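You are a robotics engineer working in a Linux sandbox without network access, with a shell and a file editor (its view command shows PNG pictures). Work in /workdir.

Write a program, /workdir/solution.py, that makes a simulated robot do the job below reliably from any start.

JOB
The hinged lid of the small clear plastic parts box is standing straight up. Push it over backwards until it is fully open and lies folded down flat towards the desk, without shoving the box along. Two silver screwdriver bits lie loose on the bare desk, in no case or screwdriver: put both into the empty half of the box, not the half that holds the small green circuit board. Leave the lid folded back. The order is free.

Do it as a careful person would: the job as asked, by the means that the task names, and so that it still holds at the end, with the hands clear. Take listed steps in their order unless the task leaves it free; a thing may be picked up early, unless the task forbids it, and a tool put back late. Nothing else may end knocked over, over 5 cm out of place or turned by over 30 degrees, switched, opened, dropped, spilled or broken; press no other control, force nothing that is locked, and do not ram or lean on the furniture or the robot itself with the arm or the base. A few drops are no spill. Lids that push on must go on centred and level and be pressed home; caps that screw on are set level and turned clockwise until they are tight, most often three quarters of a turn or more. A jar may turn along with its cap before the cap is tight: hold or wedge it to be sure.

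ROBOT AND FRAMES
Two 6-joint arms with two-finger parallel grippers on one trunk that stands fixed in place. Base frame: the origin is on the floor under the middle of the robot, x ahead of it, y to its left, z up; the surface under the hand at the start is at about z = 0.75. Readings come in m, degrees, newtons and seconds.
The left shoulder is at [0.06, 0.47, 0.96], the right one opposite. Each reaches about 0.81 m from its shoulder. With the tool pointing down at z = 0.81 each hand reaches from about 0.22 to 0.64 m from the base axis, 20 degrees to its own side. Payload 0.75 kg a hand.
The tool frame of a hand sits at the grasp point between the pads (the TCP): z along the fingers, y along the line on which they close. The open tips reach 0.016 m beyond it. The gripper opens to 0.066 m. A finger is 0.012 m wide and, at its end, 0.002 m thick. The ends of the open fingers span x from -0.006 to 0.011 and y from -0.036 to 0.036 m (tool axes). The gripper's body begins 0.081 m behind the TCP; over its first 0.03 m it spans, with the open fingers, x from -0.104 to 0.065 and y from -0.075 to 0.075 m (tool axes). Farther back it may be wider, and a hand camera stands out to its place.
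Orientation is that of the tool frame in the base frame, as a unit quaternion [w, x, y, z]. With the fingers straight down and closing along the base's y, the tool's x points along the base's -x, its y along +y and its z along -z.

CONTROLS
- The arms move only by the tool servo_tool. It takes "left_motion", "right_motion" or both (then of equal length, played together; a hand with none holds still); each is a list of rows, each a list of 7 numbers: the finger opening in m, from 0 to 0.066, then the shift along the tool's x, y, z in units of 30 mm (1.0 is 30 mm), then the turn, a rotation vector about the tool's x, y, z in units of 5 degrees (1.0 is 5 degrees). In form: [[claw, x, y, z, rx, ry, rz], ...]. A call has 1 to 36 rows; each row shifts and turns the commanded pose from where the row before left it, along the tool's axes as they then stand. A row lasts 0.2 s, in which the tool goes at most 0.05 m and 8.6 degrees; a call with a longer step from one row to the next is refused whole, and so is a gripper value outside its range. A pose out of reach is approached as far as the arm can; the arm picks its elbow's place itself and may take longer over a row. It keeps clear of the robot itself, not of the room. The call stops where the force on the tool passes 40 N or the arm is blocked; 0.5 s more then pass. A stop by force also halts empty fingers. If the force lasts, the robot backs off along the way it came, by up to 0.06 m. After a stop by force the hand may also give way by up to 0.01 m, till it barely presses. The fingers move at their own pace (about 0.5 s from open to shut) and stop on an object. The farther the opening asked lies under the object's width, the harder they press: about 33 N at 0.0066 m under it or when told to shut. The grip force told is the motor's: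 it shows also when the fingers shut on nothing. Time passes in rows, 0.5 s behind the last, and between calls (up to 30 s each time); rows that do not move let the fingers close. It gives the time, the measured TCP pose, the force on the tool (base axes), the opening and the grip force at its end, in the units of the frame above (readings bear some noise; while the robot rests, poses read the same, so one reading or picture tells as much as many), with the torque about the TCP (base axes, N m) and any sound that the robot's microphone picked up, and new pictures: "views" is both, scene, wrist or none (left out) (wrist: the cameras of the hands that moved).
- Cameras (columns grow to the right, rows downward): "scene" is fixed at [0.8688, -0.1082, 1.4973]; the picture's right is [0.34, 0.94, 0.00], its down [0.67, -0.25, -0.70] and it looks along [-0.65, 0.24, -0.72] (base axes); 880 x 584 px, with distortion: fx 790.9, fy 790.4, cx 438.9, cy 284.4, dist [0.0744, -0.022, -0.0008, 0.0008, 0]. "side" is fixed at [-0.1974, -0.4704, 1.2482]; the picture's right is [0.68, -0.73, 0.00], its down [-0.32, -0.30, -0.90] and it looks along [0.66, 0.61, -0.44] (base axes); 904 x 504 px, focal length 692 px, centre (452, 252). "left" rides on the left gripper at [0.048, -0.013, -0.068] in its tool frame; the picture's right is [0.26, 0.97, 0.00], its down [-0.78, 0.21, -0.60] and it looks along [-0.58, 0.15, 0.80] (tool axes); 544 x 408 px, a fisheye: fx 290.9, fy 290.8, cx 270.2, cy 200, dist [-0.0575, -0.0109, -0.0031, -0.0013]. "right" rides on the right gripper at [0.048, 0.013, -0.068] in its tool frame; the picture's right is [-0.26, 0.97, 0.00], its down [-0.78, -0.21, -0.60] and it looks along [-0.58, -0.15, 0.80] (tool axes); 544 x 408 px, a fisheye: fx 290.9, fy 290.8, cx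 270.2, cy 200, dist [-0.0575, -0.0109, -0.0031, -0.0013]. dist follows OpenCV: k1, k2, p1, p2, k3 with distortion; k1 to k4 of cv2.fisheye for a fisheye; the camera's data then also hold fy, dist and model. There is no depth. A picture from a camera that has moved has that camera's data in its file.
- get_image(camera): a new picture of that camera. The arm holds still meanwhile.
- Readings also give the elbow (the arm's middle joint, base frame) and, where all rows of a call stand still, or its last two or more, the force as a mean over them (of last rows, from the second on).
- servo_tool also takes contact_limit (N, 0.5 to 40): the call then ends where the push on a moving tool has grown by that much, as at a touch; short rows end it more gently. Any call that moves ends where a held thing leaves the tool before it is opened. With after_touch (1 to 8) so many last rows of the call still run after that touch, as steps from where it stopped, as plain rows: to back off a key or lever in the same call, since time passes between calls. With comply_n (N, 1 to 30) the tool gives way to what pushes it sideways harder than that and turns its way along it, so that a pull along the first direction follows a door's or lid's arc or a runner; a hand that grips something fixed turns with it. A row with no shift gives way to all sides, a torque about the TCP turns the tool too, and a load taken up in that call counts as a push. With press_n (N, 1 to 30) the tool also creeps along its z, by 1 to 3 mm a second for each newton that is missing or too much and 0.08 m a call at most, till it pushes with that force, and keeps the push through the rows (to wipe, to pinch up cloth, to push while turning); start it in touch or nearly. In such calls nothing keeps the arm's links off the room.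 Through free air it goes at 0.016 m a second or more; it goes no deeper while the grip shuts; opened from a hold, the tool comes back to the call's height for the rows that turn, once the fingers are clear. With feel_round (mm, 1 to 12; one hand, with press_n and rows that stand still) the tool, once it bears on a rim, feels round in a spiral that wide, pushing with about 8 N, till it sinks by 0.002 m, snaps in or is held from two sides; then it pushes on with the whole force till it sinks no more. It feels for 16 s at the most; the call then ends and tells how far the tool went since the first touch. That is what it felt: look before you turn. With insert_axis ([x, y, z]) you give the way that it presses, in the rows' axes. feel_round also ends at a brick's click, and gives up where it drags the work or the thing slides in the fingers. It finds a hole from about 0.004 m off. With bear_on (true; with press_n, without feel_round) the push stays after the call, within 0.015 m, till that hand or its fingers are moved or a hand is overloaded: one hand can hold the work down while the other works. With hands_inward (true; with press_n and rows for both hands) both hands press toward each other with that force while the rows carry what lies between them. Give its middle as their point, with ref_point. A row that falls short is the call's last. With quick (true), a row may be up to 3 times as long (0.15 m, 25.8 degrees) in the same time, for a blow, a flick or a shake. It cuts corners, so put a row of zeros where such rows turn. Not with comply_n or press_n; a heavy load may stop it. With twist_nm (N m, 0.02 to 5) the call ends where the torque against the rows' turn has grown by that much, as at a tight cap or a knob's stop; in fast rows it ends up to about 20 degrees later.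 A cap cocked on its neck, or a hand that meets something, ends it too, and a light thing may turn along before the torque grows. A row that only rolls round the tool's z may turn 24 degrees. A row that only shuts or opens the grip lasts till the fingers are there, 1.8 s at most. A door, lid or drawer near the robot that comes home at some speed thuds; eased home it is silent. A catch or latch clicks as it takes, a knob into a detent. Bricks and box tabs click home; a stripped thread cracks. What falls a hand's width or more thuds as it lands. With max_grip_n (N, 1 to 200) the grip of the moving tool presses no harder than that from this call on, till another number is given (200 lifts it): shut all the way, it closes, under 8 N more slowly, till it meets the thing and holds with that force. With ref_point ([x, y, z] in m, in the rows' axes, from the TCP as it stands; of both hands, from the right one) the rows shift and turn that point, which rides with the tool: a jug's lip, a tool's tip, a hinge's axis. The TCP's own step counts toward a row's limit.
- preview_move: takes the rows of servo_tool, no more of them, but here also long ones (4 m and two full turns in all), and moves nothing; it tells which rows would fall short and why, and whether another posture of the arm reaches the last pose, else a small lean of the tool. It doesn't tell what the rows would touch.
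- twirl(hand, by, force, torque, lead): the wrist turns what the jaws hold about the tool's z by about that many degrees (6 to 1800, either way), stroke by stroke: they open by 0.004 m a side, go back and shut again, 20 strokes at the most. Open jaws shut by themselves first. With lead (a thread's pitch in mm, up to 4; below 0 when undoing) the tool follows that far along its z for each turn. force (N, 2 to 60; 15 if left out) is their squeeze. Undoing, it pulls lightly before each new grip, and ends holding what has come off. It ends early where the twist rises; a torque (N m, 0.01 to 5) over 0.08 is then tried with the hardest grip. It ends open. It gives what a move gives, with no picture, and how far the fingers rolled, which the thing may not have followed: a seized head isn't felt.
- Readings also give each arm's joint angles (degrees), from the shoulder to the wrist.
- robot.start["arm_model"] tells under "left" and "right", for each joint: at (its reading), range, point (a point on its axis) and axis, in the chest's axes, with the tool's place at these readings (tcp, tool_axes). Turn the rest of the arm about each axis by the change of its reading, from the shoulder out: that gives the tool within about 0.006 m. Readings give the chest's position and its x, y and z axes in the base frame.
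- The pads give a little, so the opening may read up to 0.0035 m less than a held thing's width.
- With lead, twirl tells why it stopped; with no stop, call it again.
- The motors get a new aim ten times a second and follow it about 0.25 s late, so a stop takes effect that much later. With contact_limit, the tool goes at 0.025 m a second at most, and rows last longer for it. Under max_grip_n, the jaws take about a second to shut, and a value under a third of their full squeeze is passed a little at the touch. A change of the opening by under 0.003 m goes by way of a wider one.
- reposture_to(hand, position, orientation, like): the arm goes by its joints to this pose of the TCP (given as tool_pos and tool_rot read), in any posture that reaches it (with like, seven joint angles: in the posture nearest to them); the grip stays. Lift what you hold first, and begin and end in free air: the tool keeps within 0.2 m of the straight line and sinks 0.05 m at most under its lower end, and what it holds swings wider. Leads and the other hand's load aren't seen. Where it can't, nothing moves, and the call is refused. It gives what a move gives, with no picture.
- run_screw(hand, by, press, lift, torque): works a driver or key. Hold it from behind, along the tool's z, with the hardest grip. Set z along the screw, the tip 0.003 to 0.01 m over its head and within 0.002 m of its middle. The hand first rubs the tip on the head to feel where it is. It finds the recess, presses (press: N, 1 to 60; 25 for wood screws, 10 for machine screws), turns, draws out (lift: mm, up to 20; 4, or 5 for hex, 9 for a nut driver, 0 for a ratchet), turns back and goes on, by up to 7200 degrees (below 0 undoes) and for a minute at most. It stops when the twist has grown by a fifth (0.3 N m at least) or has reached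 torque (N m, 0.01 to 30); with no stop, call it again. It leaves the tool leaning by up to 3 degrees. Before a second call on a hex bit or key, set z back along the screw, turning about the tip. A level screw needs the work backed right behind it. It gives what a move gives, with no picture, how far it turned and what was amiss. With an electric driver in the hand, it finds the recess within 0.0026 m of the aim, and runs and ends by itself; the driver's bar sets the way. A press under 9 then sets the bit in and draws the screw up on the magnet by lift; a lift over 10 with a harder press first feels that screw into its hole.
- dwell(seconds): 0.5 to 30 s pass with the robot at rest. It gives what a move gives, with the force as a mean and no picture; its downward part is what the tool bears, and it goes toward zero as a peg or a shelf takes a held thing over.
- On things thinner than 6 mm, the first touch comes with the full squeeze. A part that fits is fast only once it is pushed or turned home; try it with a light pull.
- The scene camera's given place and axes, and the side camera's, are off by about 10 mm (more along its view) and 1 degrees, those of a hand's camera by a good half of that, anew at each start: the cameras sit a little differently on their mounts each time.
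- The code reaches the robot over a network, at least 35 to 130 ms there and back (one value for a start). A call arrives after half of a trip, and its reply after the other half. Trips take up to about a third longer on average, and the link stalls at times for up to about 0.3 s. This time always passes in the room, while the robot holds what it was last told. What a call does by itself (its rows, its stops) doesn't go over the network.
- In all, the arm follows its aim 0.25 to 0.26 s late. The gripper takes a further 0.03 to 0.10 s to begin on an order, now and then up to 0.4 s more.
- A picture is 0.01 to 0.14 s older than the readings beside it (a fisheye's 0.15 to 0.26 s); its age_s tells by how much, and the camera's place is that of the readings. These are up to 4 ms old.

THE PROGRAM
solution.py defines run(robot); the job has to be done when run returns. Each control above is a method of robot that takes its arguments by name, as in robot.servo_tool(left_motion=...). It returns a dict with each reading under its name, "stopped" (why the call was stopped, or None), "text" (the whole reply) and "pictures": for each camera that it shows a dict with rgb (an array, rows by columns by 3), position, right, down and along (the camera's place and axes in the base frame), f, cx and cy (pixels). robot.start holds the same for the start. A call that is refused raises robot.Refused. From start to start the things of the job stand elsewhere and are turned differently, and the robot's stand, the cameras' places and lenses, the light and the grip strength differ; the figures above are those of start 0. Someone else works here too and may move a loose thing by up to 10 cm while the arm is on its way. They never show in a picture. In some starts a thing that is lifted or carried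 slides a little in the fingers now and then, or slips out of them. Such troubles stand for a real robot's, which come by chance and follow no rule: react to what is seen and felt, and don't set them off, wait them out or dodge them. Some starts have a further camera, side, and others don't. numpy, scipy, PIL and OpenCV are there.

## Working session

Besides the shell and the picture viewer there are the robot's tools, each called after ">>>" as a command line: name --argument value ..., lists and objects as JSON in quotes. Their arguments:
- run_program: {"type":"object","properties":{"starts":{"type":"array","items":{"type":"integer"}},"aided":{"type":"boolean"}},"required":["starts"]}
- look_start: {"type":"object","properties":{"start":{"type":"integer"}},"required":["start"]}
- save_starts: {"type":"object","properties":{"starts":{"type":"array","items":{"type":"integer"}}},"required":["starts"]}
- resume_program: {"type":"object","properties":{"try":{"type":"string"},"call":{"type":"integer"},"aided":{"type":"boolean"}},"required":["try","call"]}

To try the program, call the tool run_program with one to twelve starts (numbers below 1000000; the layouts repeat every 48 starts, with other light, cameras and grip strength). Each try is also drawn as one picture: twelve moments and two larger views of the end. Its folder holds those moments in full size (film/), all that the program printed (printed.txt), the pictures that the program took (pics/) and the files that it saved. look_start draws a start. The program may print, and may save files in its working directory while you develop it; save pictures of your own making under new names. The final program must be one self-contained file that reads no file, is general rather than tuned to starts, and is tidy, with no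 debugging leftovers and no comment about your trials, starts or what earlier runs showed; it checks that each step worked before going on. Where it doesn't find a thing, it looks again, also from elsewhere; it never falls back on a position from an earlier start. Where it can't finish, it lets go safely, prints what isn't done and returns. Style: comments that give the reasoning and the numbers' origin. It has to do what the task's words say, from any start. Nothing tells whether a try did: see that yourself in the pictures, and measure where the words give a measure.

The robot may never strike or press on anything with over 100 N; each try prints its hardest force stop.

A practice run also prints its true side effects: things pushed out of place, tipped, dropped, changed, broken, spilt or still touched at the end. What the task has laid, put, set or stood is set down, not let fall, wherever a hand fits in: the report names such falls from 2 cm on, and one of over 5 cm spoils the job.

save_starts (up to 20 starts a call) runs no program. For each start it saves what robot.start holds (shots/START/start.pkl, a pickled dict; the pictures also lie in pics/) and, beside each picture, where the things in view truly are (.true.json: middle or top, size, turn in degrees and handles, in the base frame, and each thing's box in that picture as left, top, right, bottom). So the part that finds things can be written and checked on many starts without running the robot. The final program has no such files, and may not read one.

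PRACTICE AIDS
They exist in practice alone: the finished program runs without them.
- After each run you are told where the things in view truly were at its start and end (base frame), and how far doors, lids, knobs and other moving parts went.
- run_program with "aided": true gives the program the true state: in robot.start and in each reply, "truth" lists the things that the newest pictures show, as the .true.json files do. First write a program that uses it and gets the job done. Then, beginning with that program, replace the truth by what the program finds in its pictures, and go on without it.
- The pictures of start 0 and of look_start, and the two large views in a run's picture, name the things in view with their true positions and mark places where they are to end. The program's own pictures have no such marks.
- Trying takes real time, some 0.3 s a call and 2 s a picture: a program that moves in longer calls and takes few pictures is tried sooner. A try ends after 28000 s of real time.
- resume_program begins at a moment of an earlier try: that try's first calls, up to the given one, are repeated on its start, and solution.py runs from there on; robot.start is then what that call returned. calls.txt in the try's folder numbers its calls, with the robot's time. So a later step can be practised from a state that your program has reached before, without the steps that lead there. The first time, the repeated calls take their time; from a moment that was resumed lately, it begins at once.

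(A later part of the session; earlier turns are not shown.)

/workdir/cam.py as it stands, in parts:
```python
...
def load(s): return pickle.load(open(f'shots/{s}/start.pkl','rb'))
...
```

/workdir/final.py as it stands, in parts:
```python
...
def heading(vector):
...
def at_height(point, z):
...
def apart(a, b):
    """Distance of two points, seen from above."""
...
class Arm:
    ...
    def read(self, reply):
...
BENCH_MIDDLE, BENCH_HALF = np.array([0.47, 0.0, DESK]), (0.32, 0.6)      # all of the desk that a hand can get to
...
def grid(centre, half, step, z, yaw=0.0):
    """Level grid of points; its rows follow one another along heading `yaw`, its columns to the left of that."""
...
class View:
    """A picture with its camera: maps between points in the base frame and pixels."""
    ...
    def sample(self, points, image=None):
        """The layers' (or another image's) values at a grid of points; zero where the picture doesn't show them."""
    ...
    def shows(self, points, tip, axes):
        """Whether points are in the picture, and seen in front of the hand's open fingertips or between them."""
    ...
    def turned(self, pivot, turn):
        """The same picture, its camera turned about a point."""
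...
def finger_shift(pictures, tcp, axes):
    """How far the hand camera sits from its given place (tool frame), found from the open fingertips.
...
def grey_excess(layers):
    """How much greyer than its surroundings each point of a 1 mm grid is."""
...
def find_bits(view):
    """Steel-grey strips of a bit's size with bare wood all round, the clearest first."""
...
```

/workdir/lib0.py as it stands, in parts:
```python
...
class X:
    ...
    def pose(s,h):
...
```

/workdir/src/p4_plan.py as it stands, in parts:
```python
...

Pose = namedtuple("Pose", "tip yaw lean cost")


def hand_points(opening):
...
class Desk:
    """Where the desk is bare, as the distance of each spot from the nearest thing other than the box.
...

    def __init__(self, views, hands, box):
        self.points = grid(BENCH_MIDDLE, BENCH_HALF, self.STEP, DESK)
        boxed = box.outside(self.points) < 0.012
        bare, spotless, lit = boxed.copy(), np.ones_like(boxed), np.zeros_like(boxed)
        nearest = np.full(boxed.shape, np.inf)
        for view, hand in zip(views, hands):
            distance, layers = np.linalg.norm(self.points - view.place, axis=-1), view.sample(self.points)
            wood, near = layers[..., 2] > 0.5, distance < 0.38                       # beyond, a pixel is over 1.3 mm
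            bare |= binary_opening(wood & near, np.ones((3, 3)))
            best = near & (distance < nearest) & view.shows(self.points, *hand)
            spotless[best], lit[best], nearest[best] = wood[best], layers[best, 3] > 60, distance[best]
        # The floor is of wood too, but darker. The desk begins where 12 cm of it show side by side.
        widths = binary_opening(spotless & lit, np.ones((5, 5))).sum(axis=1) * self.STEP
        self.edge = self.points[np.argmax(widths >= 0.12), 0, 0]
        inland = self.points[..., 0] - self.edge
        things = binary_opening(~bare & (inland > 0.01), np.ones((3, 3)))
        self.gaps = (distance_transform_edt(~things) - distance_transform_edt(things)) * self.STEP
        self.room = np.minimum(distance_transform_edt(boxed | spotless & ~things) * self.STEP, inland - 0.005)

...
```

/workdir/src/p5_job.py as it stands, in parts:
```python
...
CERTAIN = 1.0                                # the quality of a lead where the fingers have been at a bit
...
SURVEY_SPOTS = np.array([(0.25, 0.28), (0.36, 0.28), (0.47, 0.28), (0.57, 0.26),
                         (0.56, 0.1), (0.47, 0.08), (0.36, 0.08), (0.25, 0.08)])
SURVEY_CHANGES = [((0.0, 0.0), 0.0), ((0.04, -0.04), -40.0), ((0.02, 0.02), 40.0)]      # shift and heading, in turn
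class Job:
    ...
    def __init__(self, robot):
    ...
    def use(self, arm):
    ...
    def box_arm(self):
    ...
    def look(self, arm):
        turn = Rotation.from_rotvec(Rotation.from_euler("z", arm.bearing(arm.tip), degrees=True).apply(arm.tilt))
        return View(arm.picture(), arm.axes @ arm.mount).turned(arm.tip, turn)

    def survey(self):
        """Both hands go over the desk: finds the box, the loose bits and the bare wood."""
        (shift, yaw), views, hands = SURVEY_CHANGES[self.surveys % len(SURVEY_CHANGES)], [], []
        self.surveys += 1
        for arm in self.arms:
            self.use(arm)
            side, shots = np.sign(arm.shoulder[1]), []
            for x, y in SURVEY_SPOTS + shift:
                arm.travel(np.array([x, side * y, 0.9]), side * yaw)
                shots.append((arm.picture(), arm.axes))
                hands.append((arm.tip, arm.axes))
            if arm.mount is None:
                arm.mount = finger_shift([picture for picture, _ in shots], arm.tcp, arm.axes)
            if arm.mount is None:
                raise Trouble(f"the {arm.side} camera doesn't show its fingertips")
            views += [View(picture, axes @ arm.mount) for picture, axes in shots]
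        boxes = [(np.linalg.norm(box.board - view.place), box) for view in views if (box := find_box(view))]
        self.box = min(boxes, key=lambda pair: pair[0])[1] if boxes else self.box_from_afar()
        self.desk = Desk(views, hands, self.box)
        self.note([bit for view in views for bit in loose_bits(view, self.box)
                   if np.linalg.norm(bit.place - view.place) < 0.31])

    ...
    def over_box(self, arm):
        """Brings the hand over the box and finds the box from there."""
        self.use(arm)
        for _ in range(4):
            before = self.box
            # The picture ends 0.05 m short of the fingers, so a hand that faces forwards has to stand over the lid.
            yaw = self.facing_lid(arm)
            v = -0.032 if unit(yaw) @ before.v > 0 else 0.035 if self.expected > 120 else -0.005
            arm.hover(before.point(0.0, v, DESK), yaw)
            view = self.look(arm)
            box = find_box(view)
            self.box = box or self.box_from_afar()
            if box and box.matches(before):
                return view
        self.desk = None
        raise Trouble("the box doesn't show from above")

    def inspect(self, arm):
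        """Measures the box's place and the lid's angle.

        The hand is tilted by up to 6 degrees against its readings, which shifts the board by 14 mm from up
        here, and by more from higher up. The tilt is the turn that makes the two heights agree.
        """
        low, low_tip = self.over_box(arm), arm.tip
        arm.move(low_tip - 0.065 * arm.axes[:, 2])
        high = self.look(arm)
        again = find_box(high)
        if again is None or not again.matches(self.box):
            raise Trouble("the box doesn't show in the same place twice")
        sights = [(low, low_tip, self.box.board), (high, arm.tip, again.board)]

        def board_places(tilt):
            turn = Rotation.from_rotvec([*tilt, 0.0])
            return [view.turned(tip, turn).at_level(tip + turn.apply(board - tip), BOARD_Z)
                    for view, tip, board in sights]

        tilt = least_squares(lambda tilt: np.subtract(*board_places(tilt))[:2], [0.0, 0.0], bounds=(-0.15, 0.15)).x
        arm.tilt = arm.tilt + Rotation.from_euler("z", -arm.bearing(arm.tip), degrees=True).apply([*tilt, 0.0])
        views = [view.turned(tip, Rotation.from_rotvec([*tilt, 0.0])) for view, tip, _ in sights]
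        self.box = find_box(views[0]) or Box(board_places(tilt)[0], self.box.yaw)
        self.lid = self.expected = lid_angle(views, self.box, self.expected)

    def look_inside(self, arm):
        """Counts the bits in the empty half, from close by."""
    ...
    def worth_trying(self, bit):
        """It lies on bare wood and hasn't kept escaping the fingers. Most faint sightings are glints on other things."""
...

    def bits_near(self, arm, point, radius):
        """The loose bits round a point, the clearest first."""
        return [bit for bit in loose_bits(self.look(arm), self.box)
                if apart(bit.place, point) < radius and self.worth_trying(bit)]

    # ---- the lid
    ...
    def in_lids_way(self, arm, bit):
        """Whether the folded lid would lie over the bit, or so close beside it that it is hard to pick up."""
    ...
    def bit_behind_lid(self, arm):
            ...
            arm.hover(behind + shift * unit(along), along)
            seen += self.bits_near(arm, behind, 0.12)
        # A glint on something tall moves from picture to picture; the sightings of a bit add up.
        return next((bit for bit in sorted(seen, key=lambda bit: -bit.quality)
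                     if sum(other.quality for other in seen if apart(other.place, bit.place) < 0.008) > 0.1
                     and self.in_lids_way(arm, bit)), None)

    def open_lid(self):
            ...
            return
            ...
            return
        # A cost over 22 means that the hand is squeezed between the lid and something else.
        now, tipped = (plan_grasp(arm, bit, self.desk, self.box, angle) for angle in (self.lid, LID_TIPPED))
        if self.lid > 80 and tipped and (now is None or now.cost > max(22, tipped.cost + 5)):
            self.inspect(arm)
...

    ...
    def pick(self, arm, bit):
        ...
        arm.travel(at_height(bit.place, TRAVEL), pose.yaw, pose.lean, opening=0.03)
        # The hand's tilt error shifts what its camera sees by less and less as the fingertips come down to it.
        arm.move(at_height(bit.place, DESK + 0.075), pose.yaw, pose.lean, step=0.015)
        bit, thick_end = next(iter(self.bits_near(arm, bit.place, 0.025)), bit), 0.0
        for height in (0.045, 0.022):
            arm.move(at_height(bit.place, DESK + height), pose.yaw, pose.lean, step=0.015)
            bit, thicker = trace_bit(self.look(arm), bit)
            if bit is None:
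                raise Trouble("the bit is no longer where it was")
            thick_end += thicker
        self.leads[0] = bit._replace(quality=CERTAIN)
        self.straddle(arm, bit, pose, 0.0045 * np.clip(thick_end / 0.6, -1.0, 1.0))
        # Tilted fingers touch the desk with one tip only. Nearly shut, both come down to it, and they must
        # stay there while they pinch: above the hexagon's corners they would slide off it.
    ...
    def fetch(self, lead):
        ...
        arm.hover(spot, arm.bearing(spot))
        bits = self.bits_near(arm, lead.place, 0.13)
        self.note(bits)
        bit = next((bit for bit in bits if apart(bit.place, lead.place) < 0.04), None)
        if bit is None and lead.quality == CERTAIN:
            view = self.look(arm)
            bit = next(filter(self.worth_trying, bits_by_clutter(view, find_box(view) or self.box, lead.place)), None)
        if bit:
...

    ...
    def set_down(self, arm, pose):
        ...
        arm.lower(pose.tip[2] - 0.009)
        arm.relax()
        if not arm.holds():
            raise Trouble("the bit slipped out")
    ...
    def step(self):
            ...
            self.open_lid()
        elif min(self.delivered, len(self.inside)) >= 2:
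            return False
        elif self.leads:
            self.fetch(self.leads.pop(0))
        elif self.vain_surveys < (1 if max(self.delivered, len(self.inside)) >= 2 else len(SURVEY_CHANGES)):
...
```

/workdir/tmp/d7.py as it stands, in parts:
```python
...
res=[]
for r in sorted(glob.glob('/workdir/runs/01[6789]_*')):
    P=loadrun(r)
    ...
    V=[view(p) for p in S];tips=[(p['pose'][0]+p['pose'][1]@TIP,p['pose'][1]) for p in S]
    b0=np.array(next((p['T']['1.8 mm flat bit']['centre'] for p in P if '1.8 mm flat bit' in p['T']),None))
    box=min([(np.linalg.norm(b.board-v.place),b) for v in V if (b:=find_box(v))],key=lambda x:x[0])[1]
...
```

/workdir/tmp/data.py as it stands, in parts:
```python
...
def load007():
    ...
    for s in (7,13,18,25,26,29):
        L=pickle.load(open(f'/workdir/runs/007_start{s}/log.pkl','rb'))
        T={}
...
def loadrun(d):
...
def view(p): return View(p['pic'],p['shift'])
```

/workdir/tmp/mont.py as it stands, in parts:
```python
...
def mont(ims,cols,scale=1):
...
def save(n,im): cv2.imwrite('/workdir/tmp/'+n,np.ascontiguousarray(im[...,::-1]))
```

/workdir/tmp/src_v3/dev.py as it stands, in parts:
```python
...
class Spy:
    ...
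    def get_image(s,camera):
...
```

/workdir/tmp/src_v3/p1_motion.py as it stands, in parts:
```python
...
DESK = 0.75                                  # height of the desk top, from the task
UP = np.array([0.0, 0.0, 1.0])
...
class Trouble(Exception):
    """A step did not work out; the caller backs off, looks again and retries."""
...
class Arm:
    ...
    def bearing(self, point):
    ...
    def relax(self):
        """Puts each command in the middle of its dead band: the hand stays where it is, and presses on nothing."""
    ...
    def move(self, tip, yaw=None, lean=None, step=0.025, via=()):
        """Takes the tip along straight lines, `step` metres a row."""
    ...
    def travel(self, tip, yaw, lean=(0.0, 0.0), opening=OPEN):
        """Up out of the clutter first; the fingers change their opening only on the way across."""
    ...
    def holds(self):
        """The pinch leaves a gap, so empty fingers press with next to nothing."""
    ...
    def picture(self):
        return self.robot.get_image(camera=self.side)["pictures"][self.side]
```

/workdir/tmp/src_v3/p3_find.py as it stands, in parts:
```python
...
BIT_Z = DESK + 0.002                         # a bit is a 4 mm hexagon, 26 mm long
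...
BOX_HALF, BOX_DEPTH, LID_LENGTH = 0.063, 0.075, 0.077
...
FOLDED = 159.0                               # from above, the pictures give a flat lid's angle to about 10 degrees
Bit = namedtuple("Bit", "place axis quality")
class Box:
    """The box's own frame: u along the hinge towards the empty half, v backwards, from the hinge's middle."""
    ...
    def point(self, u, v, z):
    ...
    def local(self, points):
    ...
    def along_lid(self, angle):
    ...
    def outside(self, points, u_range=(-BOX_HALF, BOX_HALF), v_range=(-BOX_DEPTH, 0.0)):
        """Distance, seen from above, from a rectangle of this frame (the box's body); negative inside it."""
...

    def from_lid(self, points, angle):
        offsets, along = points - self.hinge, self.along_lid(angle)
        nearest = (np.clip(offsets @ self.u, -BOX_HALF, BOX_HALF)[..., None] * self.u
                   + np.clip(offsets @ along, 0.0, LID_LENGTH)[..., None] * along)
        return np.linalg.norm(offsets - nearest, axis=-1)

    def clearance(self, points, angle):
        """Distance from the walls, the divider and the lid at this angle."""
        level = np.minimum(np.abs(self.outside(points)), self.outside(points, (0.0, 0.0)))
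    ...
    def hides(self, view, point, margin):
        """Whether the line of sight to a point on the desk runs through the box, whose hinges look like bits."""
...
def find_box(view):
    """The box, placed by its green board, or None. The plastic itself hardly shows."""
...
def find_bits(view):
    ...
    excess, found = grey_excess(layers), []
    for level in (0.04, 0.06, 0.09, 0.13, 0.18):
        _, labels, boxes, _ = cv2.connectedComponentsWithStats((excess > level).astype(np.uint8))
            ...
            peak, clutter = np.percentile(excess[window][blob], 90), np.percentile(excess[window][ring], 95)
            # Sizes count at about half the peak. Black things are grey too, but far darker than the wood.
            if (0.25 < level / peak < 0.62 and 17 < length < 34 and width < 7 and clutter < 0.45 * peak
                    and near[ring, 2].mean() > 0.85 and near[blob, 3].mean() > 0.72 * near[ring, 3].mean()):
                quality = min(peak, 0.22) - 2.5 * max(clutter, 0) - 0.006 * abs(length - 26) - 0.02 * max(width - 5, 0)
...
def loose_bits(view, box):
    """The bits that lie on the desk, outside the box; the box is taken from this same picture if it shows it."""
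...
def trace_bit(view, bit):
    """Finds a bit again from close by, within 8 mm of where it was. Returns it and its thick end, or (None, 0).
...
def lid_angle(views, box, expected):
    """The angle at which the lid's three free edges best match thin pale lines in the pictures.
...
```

View /workdir/tmp/a.png

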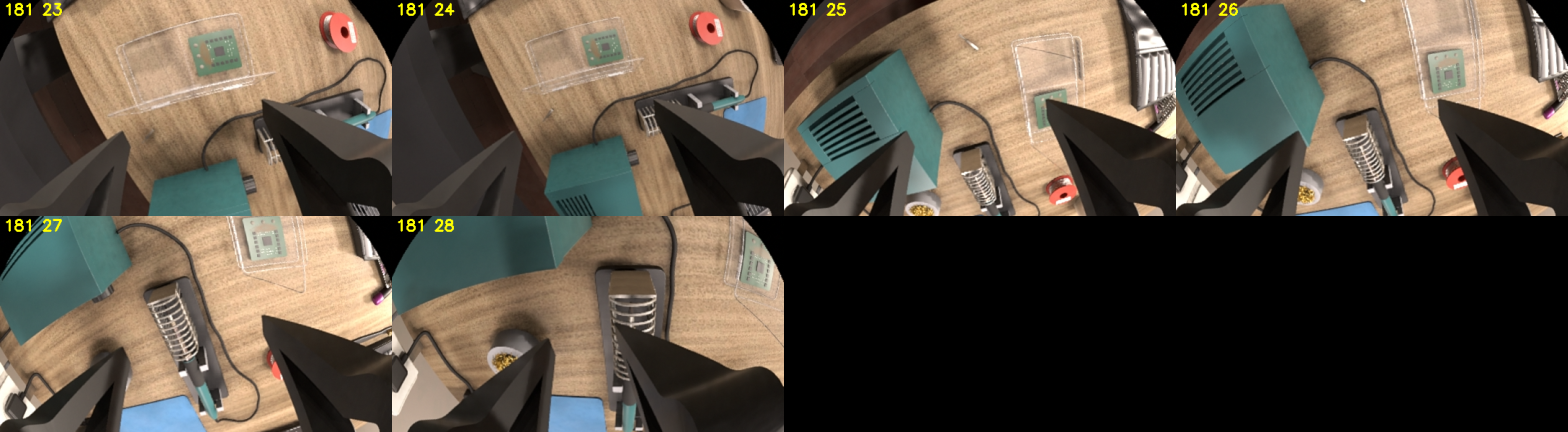

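```bash
cd /workdir/tmp && cat > d8.py <<'E'
from data import *
from p4_plan import *
import sys
out=[]
for a in sys.argv[1:]:
  r,ids=a.split(':');P=loadrun('/workdir/runs/'+r)
  for i in map(int,ids.split(',')):
    p=P[i];v=view(p);f=np.array(p['T']['1.8 mm flat bit']['centre'])
    pts=grid(f,(0.045,0.045),0.001,BIT_Z);L=v.sample(pts);e=grey_excess(L)
    print(r,i,[(b.place[:2].round(3),round(b.quality,2)) for b in find_bits(v) if apart(b.place,f)<0.04],e.max().round(2))
    im=np.hstack([v.sample(pts,v.rgb),np.repeat(np.clip(e[...,None]*900+60,0,255),3,2),np.repeat(L[...,2:3]*255,3,2)]).astype(np.uint8)
    out.append(cv2.resize(im,None,fx=2,fy=2,interpolation=0))
save('a.png',mont(out,3,1))
E
python d8.py 019_start181:25,32,51; grep -E "bits_near \[|bit_behind|pic " ../runs/018_start148/dev.txt | cut -c1-100 | sed -n 5,45p | grep -A1 -E "lid 6|lid 5" | grep -v "^--" | head -30
```

```text
019_start181 25 [(array([ 0.299, -0.239]), np.float64(0.18))] 0.37
019_start181 32 [(array([ 0.302, -0.237]), np.float64(0.05))] 0.37
019_start181 51 [] 0.37
  73.0    pic 23 lid 66.5 [0.268, -0.132, 0.773] 139.0 f [0.299, -0.227, 0.752] c [0.506, 0.204, 0.7
  74.7    pic 24 lid 66.5 [0.268, -0.132, 0.773] 139.0 f [0.299, -0.227, 0.752] c [0.506, 0.204, 0.7
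  74.7   > bit_behind_lid  right
  79.2     pic 25 lid 66.5 [0.268, -0.132, 0.773] 139.0 f [0.299, -0.227, 0.752] c [0.506, 0.204, 0.
  79.2    < bits_near [Bit([0.3019 -0.2208] ax-149 q0.03)]
  81.0     pic 26 lid 66.5 [0.268, -0.132, 0.773] 139.0 f [0.299, -0.227, 0.752] c [0.506, 0.204, 0.
  81.0    < bits_near []
  82.8     pic 27 lid 66.5 [0.268, -0.132, 0.773] 139.0 f [0.299, -0.227, 0.752] c [0.506, 0.204, 0.
  82.8    < bits_near []
  87.0    pic 28 lid 66.5 [0.268, -0.132, 0.773] 139.0 f [0.299, -0.227, 0.752] c [0.506, 0.204, 0.7
  88.7    pic 29 lid 66.5 [0.268, -0.132, 0.773] 139.0 f [0.299, -0.227, 0.752] c [0.506, 0.204, 0.7
 100.2    pic 30 lid 96.7 [0.268, -0.132, 0.773] 139.0 f [0.299, -0.227, 0.752] c [0.506, 0.204, 0.7
 127.9    pic 37 lid 65.6 [0.268, -0.132, 0.773] 139.0 f [0.299, -0.227, 0.752] c [0.506, 0.204, 0.7
 129.7    pic 38 lid 65.6 [0.268, -0.132, 0.773] 139.0 f [0.299, -0.227, 0.752] c [0.506, 0.204, 0.7
 129.7   > bit_behind_lid  right
 134.1     pic 39 lid 65.6 [0.268, -0.132, 0.773] 139.0 f [0.299, -0.227, 0.752] c [0.506, 0.204, 0.
 134.1    < bits_near [Bit([0.3037 -0.2213] ax-150 q0.04)]
 135.8     pic 40 lid 65.6 [0.268, -0.132, 0.773] 139.0 f [0.299, -0.227, 0.752] c [0.506, 0.204, 0.
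 135.8    < bits_near []
 137.6     pic 41 lid 65.6 [0.268, -0.132, 0.773] 139.0 f [0.299, -0.227, 0.752] c [0.506, 0.204, 0.
 137.6    < bits_near []
 142.0    pic 42 lid 65.6 [0.268, -0.132, 0.773] 139.0 f [0.299, -0.227, 0.752] c [0.506, 0.204, 0.7
```

View /workdir/tmp/a.png

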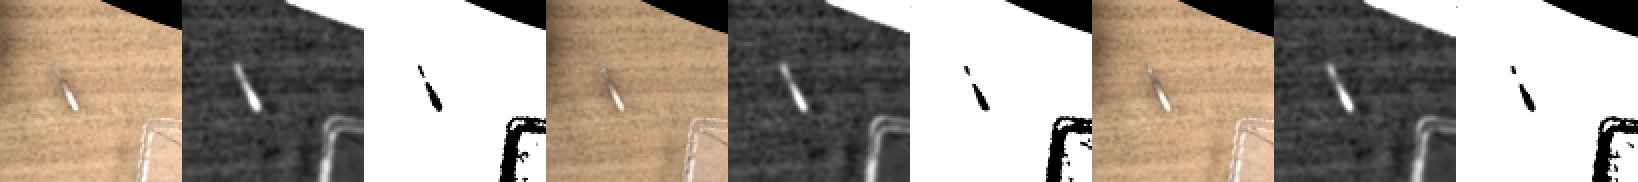

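```bash
cd /workdir/tmp && cat > d9.py <<'E'
from data import *
import p3_find,inspect,sys,os
from p3_find import *
src=inspect.getsource(find_bits)
variants={'old':src,
 'lo.17':src.replace('0.25 < level / peak','0.17 < level / peak'),
 'cap':src.replace('0.25 < level / peak < 0.62','0.25 * min(peak, 0.2) < level < 0.62 * peak'),
 'cap+lv':src.replace('0.25 < level / peak < 0.62','0.25 * min(peak, 0.2) < level < 0.62 * peak').replace('(0.04, 0.06, 0.09, 0.13, 0.18)','(0.04, 0.055, 0.07, 0.09, 0.13, 0.18)'),
}
F={}
for k,s in variants.items():
    g=dict(vars(p3_find));exec(s,g);F[k]=g['find_bits']
st={k:[[],[]] for k in F}
for r in sorted(glob.glob('/workdir/runs/01[6789]_*'))[int(sys.argv[1])::2]:
    for p in loadrun(r):
        if p['cam']=='scene' or p['stack'][-1]!='bits_near' or p['opening']<0.01: continue
        v=view(p)
        if p['tilt'] is not None:
            tip=p['pose'][0]+p['pose'][1]@TIP;sh=np.array([.06,.47 if p['cam']=='left' else -.47,.96])
            v=v.turned(tip,Rotation.from_rotvec(Rotation.from_euler('z',heading(tip-sh),degrees=True).apply(p['tilt'])))
        T=[np.array(t['centre']) for n,t in p['T'].items() if '1.8' in n]
        box=Box(*p['box']);here=find_box(v)
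        for k,f in F.items():
            B=[b for b in f(v) if not (here or box).hides(v,b.place,0.007 if here else 0.015)]
            st[k][1]+=[b.quality for b in B if all(apart(b.place,t)>0.025 for t in T)]
            st[k][0]+=[max([b.quality for b in B if apart(b.place,t)<0.025],default=0) for t in T]
A=np.array([st[k][0] for k in F]);m=A.max(0)>0
for k,a in zip(F,A):
    fp=np.array(st[k][1]);print(k,'true',m.sum(),[(a[m]>t).sum() for t in (0,.05,.1,.15)],'false',[(fp>t).sum() for t in (0,.05,.1,.15)])
E
(python d9.py 0 & python d9.py 1; wait) | sed 's/np.int64//g'
```

```text
old true 168 [(164), (162), (150), (119)] false [(47), (37), (6), (0)]
lo.17 true 168 [(167), (167), (159), (128)] false [(51), (41), (7), (0)]
cap true 168 [(167), (167), (158), (127)] false [(48), (38), (6), (0)]
cap+lv true 168 [(168), (167), (160), (131)] false [(56), (39), (7), (0)]
old true 193 [(190), (184), (177), (151)] false [(66), (54), (8), (0)]
lo.17 true 193 [(193), (192), (187), (164)] false [(69), (57), (9), (0)]
cap true 193 [(193), (192), (187), (164)] false [(67), (55), (9), (0)]
cap+lv true 193 [(192), (191), (188), (168)] false [(69), (57), (12), (0)]
```

```bash
cd /workdir && python - <<'E'
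p='src/p3_find.py';s=open(p).read()
s=s.replace('''            # Sizes count at about half the peak. Black things are grey too, but far darker than the wood.
            if (0.25 < level / peak < 0.62 and 17 < length < 34 and width < 7 and clutter < 0.45 * peak
''','''            # Sizes count at about half the peak, less any glint. Black things are grey too, but far darker than wood.
            if (0.25 * min(peak, 0.2) < level < 0.62 * peak and 17 < length < 34 and width < 7 and clutter < 0.45 * peak
''')
open(p,'w').write(s)
E
cd tmp; cat > d10.py <<'E'
from data import *
from p3_find import *
import re,sys
good=[]
for r in sorted(glob.glob('/workdir/runs/01[6789]_*')):
    L=open(r+'/dev.txt').read().split('\n');P=loadrun(r)
    for i,l in enumerate(L):
        m=re.search(r'> pick +\w+ Bit\(\[([-\d. ]+)\] ax(-?\d+) q([\d.]+)',l)
        if not m: continue
        k=next((re.search(r'pic (\d+)',x) for x in L[i:i+9] if ' pic ' in x),None)
        if not k: continue
        p=P[int(k[1])];v=view(p)
        tip=p['pose'][0]+p['pose'][1]@TIP;sh=np.array([.06,.47 if p['cam']=='left' else -.47,.96])
        v=v.turned(tip,Rotation.from_rotvec(Rotation.from_euler('z',heading(tip-sh),degrees=True).apply(p['tilt'])))
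        bit=Bit(at_height(np.array(m[1].split(),float),BIT_Z),float(m[2]),float(m[3]))
        true=min(apart(t['centre'],bit.place) for n,t in p['T'].items() if '1.8' in n)<0.025
        B=[b for b in loose_bits(v,Box(*p['box'])) if apart(b.place,bit.place)<0.025]
        t,_=trace_bit(v,B[0] if B else bit)
        if true and t and B: good.append(t.quality)
        else: print(r[-12:],true,bit.quality,[round(b.quality,2) for b in B],t and round(t.quality,2))
print(len(good),np.percentile(good,[0,5,50]))
E
python d10.py
```

```text
016_start104 True 0.02 [] 0.94
018_start173 True 0.09 [] 0.65
019_start181 False 0.06 [] None
019_start181 False 0.08 [] None
106 [0.80068189 0.86735795 0.92032868]
```

```bash
cd /workdir && python - <<'E'
p='src/p3_find.py';s=open(p).read()
old=s[s.index('    def from_lid(self'):s.index('    def clearance(self')]
new='''    def from_lid(self, points, angle):
        """Distance from the lid or from the space under it, which a hand that comes from above can't get to."""
        (u, v, z), (back, up) = self.local(points), self.along_lid(angle) @ np.array([self.v, UP]).T
        z = np.maximum(z, up * np.clip(v / (back + 1e-9), 0.0, LID_LENGTH))
        along = np.clip(v * back + z * up, 0.0, LID_LENGTH)
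        return np.sqrt(np.maximum(np.abs(u) - BOX_HALF, 0.0) ** 2 + (v - along * back) ** 2 + (z - along * up) ** 2)

'''
s=s.replace(old,new)
open(p,'w').write(s)

p='src/p1_motion.py';s=open(p).read()
s=s.replace('''        return self.robot.get_image(camera=self.side)["pictures"][self.side]
''','''        return self.robot.get_image(camera=self.side)["pictures"][self.side]

    def trued(self, view, tip):
        """A view of the hand camera, taken with the fingers at `tip`, put right by the hand's measured tilt."""
        tilt = Rotation.from_euler("z", self.bearing(tip), degrees=True).apply(self.tilt)
        return view.turned(tip, Rotation.from_rotvec(tilt))
''')
open(p,'w').write(s)

p='src/p4_plan.py';s=open(p).read()
s=s.replace('''Pose = namedtuple("Pose", "tip yaw lean cost")
''','''Pose = namedtuple("Pose", "tip yaw lean cost")
Shot = namedtuple("Shot", "arm view tip axes")
''')
s=s.replace('''    def __init__(self, views, hands, box):
        self.points = grid(BENCH_MIDDLE, BENCH_HALF, self.STEP, DESK)
''','''    def __init__(self, shots, box):
        self.shots, self.points = shots, grid(BENCH_MIDDLE, BENCH_HALF, self.STEP, DESK)
''')
s=s.replace('''        for view, hand in zip(views, hands):
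''','''        for arm, view, tip, axes in shots:
            view = arm.trued(view, tip)
''')
s=s.replace("view.shows(self.points, *hand)","view.shows(self.points, tip, axes)")
open(p,'w').write(s)

p='src/p5_job.py';s=open(p).read()
s=s.replace('''        turn = Rotation.from_rotvec(Rotation.from_euler("z", arm.bearing(arm.tip), degrees=True).apply(arm.tilt))
        return View(arm.picture(), arm.axes @ arm.mount).turned(arm.tip, turn)
''','''        return arm.trued(View(arm.picture(), arm.axes @ arm.mount), arm.tip)
''')
old=s[s.index('        (shift, yaw), views, hands = SURVEY'):s.index('        boxes = [(np.linalg')]
new='''        (shift, yaw), shots = SURVEY_CHANGES[self.surveys % len(SURVEY_CHANGES)], []
        self.surveys += 1
        for arm in self.arms:
            self.use(arm)
            side, taken = np.sign(arm.shoulder[1]), []
            for x, y in SURVEY_SPOTS + shift:
                arm.travel(np.array([x, side * y, 0.9]), side * yaw)
                taken.append((arm.picture(), arm.tip, arm.axes))
            if arm.mount is None:
                arm.mount = finger_shift([picture for picture, _, _ in taken], arm.tcp, arm.axes)
            if arm.mount is None:
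                raise Trouble(f"the {arm.side} camera doesn't show its fingertips")
            shots += [Shot(arm, View(picture, axes @ arm.mount), tip, axes) for picture, tip, axes in taken]
        views = [shot.arm.trued(shot.view, shot.tip) for shot in shots]
'''
s=s.replace(old,new)
s=s.replace("self.desk = Desk(views, hands, self.box)","self.desk = Desk(shots, self.box)")
s=s.replace('''        self.lid = self.expected = lid_angle(views, self.box, self.expected)
''','''        self.lid = self.expected = lid_angle(views, self.box, self.expected)
        self.desk = Desk(self.desk.shots, self.box)      # the tilt had shifted the map too
''')
s=s.replace('''        # A glint on something tall moves from picture to picture; the sightings of a bit add up.
        return next((bit for bit in sorted(seen, key=lambda bit: -bit.quality)
                     if sum(other.quality for other in seen if apart(other.place, bit.place) < 0.008) > 0.1
                     and self.in_lids_way(arm, bit)), None)
''','''        for bit in sorted(seen, key=lambda bit: -bit.quality):
            # A glint on something tall moves from picture to picture; the sightings of a bit add up.
            evidence = sum(other.quality for other in seen if apart(other.place, bit.place) < 0.008)
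            known = any(lead.quality > 0.1 and apart(lead.place, bit.place) < 0.03 for lead in self.leads)
            if (evidence > 0.1 or known) and self.in_lids_way(arm, bit):
                return bit
        return None
''')
old=s[s.index("        # The hand's tilt error shifts what its camera"):s.index("        self.leads[0] = bit._replace")]
new='''        # The hand's tilt error shifts what its camera sees by less and less as the fingertips come down to it.
        thickers = []
        for height in (0.075, 0.045, 0.022):
            arm.move(at_height(bit.place, DESK + height), pose.yaw, pose.lean, step=0.015)
            view = self.look(arm)
            if not thickers:
                bit = next(iter(self.bits_near(view, bit.place, 0.025)), bit)
            bit, thicker = trace_bit(view, bit)
            if bit is None:
                raise Trouble("the bit is no longer where it was")
            thickers.append(thicker)
'''
s=s.replace(old,new)
s=s.replace("0.0045 * np.clip(thick_end / 0.6, -1.0, 1.0)","0.0045 * np.clip(np.mean(thickers[1:]) / 0.3, -1.0, 1.0)")
s=s.replace('''    def bits_near(self, arm, point, radius):
        """The loose bits round a point, the clearest first."""
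        return [bit for bit in loose_bits(self.look(arm), self.box)
                if apart(bit.place, point) < radius and self.worth_trying(bit)]
''','''    def bits_near(self, view, point, radius):
        """The loose bits round a point, the clearest first."""
        return [bit for bit in loose_bits(view, self.box) if apart(bit.place, point) < radius and self.worth_trying(bit)]
''')
s=s.replace("seen += self.bits_near(arm, behind, 0.12)","seen += self.bits_near(self.look(arm), behind, 0.12)")
s=s.replace('''        bits = self.bits_near(arm, lead.place, 0.13)
''','''        view = self.look(arm)
        bits = self.bits_near(view, lead.place, 0.13)
''')
s=s.replace('''        if bit is None and lead.quality == CERTAIN:
            view = self.look(arm)
''','''        if bit is None and lead.quality == CERTAIN:
''')
s=s.replace('''        arm.relax()
        if not arm.holds():''','''        if self.box.outside(pose.tip) < 0:   # fingers that press on the light box would drag it as they open
            arm.relax()
        if not arm.holds():''')
s=s.replace('''        elif min(self.delivered, len(self.inside)) >= 2:
            return False
''','''        elif min(self.delivered, len(self.inside)) >= 2:
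            self.inspect(self.box_arm())     # the hands have been close by the lid since it was measured
            return self.lid < FOLDED
''')
open(p,'w').write(s)
E
python build.py dev; python -c "
import sys;sys.path.insert(0,'src')
from p5_job import *
b=Box(np.array([0.4,0,0.755]),0.0)
for a in (170,95,60,90):
    print(a,b.from_lid(np.array([b.point(0,v,z) for v,z in ((.04,.755),(.04,.8),(.1,.755),(-.03,.755),(-.06,.755),(.02,.755),(0,.9))]+[b.point(.07,.04,.755)]),a).round(3))
"; grep -n "from_lid\|clearance" src/p4_plan.py src/p5_job.py | cut -c1-170
```

```text
170 [0.    0.02  0.024 0.03  0.06  0.    0.125 0.007]
95 [0.033 0.033 0.093 0.03  0.06  0.013 0.051 0.034]
60 [0.04  0.048 0.1   0.    0.021 0.02  0.072 0.041]
90 [0.04  0.04  0.1   0.03  0.06  0.02  0.05  0.041]
src/p4_plan.py:74:        gaps = np.minimum(self.gaps[::2, ::2], box.from_lid(points + (CARRY + 0.02 - DESK) * UP, lid) + 0.05 * (lid >= FOLDED))
src/p4_plan.py:96:def best_pose(arm, options, opening, desk, clearance, caution=1.0):
src/p4_plan.py:99:    clearance(points) is the distance from the box's parts. The hand is truly up to 6 degrees from where it is
src/p4_plan.py:109:        spare = (clearance(points) / needed).min()
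src/p4_plan.py:136:    return best_pose(arm, options, 0.024, desk, lambda points: box.clearance(points, lid), 1.0 + len(failed))
src/p4_plan.py:150:    return best_pose(arm, options, 0.011, desk, lambda points: box.clearance(points, LID_FLAT))
src/p4_plan.py:177:        laying = best_pose(giver, options, 0.011, desk, lambda points: box.clearance(points, lid), 0.25)
```

```bash
cd /workdir/tmp && cat >> data.py <<'E'
def deskof(r):
    import p4_plan as Q
    class R: pass
    P=loadrun('/workdir/runs/'+r);rob=R();rob.start=pickle.load(open('/workdir/shots/0/start.pkl','rb'))
    A={s:Arm(rob,s) for s in ('left','right')}
    for s in A: A[s].tilt=next((p['tilt'] for p in P if p['cam']==s and np.any(p['tilt'])),np.zeros(3))
    S=[p for p in P if p['stack'][-1]=='survey' and p['cam']!='scene'][:16]
    shots=[Q.Shot(A[p['cam']],view(p),p['pose'][0]+p['pose'][1]@TIP,p['pose'][1]) for p in S]
    V=[s.arm.trued(s.view,s.tip) for s in shots]
    box=min([(np.linalg.norm(b.board-v.place),b) for v in V if (b:=Q.find_box(v))],key=lambda x:x[0])[1]
    return P,V,[(s.tip,s.axes) for s in shots],box,Q.Desk(shots,box)
E
python - <<'E'
s=open('d4.py').read()
a=s.index("P=loadrun");b=s.index("f0=")
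s=s[:a]+"P,V,tips,box0,d0=deskof(r)\n"+s[b:]
open('d4.py','w').write(s)
E
python d4.py 018_start145 0 1 2 4 5 8 9 10 11 16 21 24 31 36 37 40 43 44 45 26 29 32 38| cut -c1-200
```

```text
 0 r o0.049 flat:sk 15 p  0 r -4 c  8.3
 1 r o-0.018 flat:None WAY now:sk 30 p 25 r-12 c 46.4 tipped:sk 30 p  5 r -4 c 19.1 TIP so [ 0.515 -0.095]
 2 r o0.015 flat:sk 15 p -5 r  0 c 13.6 WAY now:sk-15 p-25 r  8 c 14.7 tipped:sk 15 p  0 r -4 c  7.6  so [ 0.515 -0.05 ]
 4 r o0.023 flat:sk-15 p-35 r  0 c 22.8 WAY now:sk 15 p 10 r -4 c 16.8 tipped:sk  0 p -0 r -4 c  6.9  so [ 0.445 -0.125]
 5 r o0.021 flat:sk 15 p -5 r -4 c  4.6
 8 r o0.015 flat:sk 30 p-10 r 12 c 27.6 WAY now:sk 30 p -0 r  4 c 10.6 tipped:sk 30 p 15 r  0 c  4.6  so [ 0.485 -0.12 ]
 9 r o-0.019 flat:None WAY now:sk 30 p  5 r -4 c 19.3 tipped:sk 15 p  5 r -4 c  9.7  so [ 0.515 -0.1  ]
10 r o-0.007 flat:None WAY now:sk 30 p 10 r -8 c 22.6 tipped:sk  0 p -5 r -0 c  8.6 TIP so [ 0.495 -0.075]
11 r o0.025 flat:sk 45 p -0 r-12 c 34.6 WAY now:sk-15 p 25 r -8 c 13.4 tipped:sk-30 p 15 r -4 c  9.2  so [ 0.5 -0.1]
16 r o0.039 flat:sk 15 p-10 r -4 c  4.0
21 r o0.043 flat:sk 15 p -5 r -4 c  4.9
24 r o0.034 flat:sk 15 p-10 r -4 c  4.0
31 r o0.010 flat:sk 45 p-20 r 12 c 66.8 WAY now:sk 15 p  5 r -4 c 14.9 tipped:sk  0 p -5 r -4 c  5.5  so [ 0.49 -0.1 ]
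36 r o0.013 flat:sk 30 p-15 r  8 c 30.4 WAY now:sk 30 p -0 r  4 c 11.2 tipped:sk 30 p 10 r  0 c  4.7  so [ 0.505 -0.12 ]
37 r o0.009 flat:sk-30 p 30 r -4 c 20.6 WAY now:sk-15 p 25 r -8 c 13.1 tipped:sk 15 p  0 r -4 c  9.6  so [ 0.54 -0.1 ]
40 r o-0.019 flat:None WAY now:sk 30 p  5 r -4 c 17.6 tipped:sk 15 p  5 r -4 c  9.6  so [ 0.515 -0.1  ]
43 r o-0.004 flat:None WAY now:sk 30 p  5 r -4 c 18.8 tipped:sk  0 p -0 r -4 c  6.6  so [ 0.455 -0.115]
44 r o0.044 flat:sk  0 p-15 r -4 c  4.5
45 r o-0.001 flat:None WAY now:sk 15 p 10 r -4 c 16.8 tipped:sk  0 p -5 r -4 c  6.0  so [ 0.45  -0.125]
26 r o0.148 flat:sk 15 p-15 r -4 c  3.6 RELAY (array([ 0.34 , -0.135]), array([ 13., -22.]), 'box 0.035', 'sk  0 p  0 r  0 c  0.0')
29 r o0.154 flat:sk 15 p-15 r -4 c  3.6 RELAY (array([ 0.335, -0.08 ]), array([ 20., -25.]), 'box 0.030', 'sk-15 p 10 r  0 c  1.7')
32 r o0.077 flat:sk 15 p-15 r -4 c  3.6 RELAY (array([ 0.53, -0.01]), array([ 29., -28.]), 'box 0.039', 'sk 15 p 20 r  4 c  6.6')
38 r o0.117 flat:sk 15 p  0 r -4 c  6.2 RELAY (array([ 0.52, -0.02]), array([ 17., -38.]), 'box 0.045', 'sk 30 p 15 r  4 c  6.0')
```

```bash
cd /workdir && sed -i 's/# A cost over 22 means/# A cost over 16 means/; s/now.cost > max(22, tipped.cost + 5)/now.cost > max(16, tipped.cost + 5)/' src/p5_job.py && python build.py dev
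```

```text
(no output)
```

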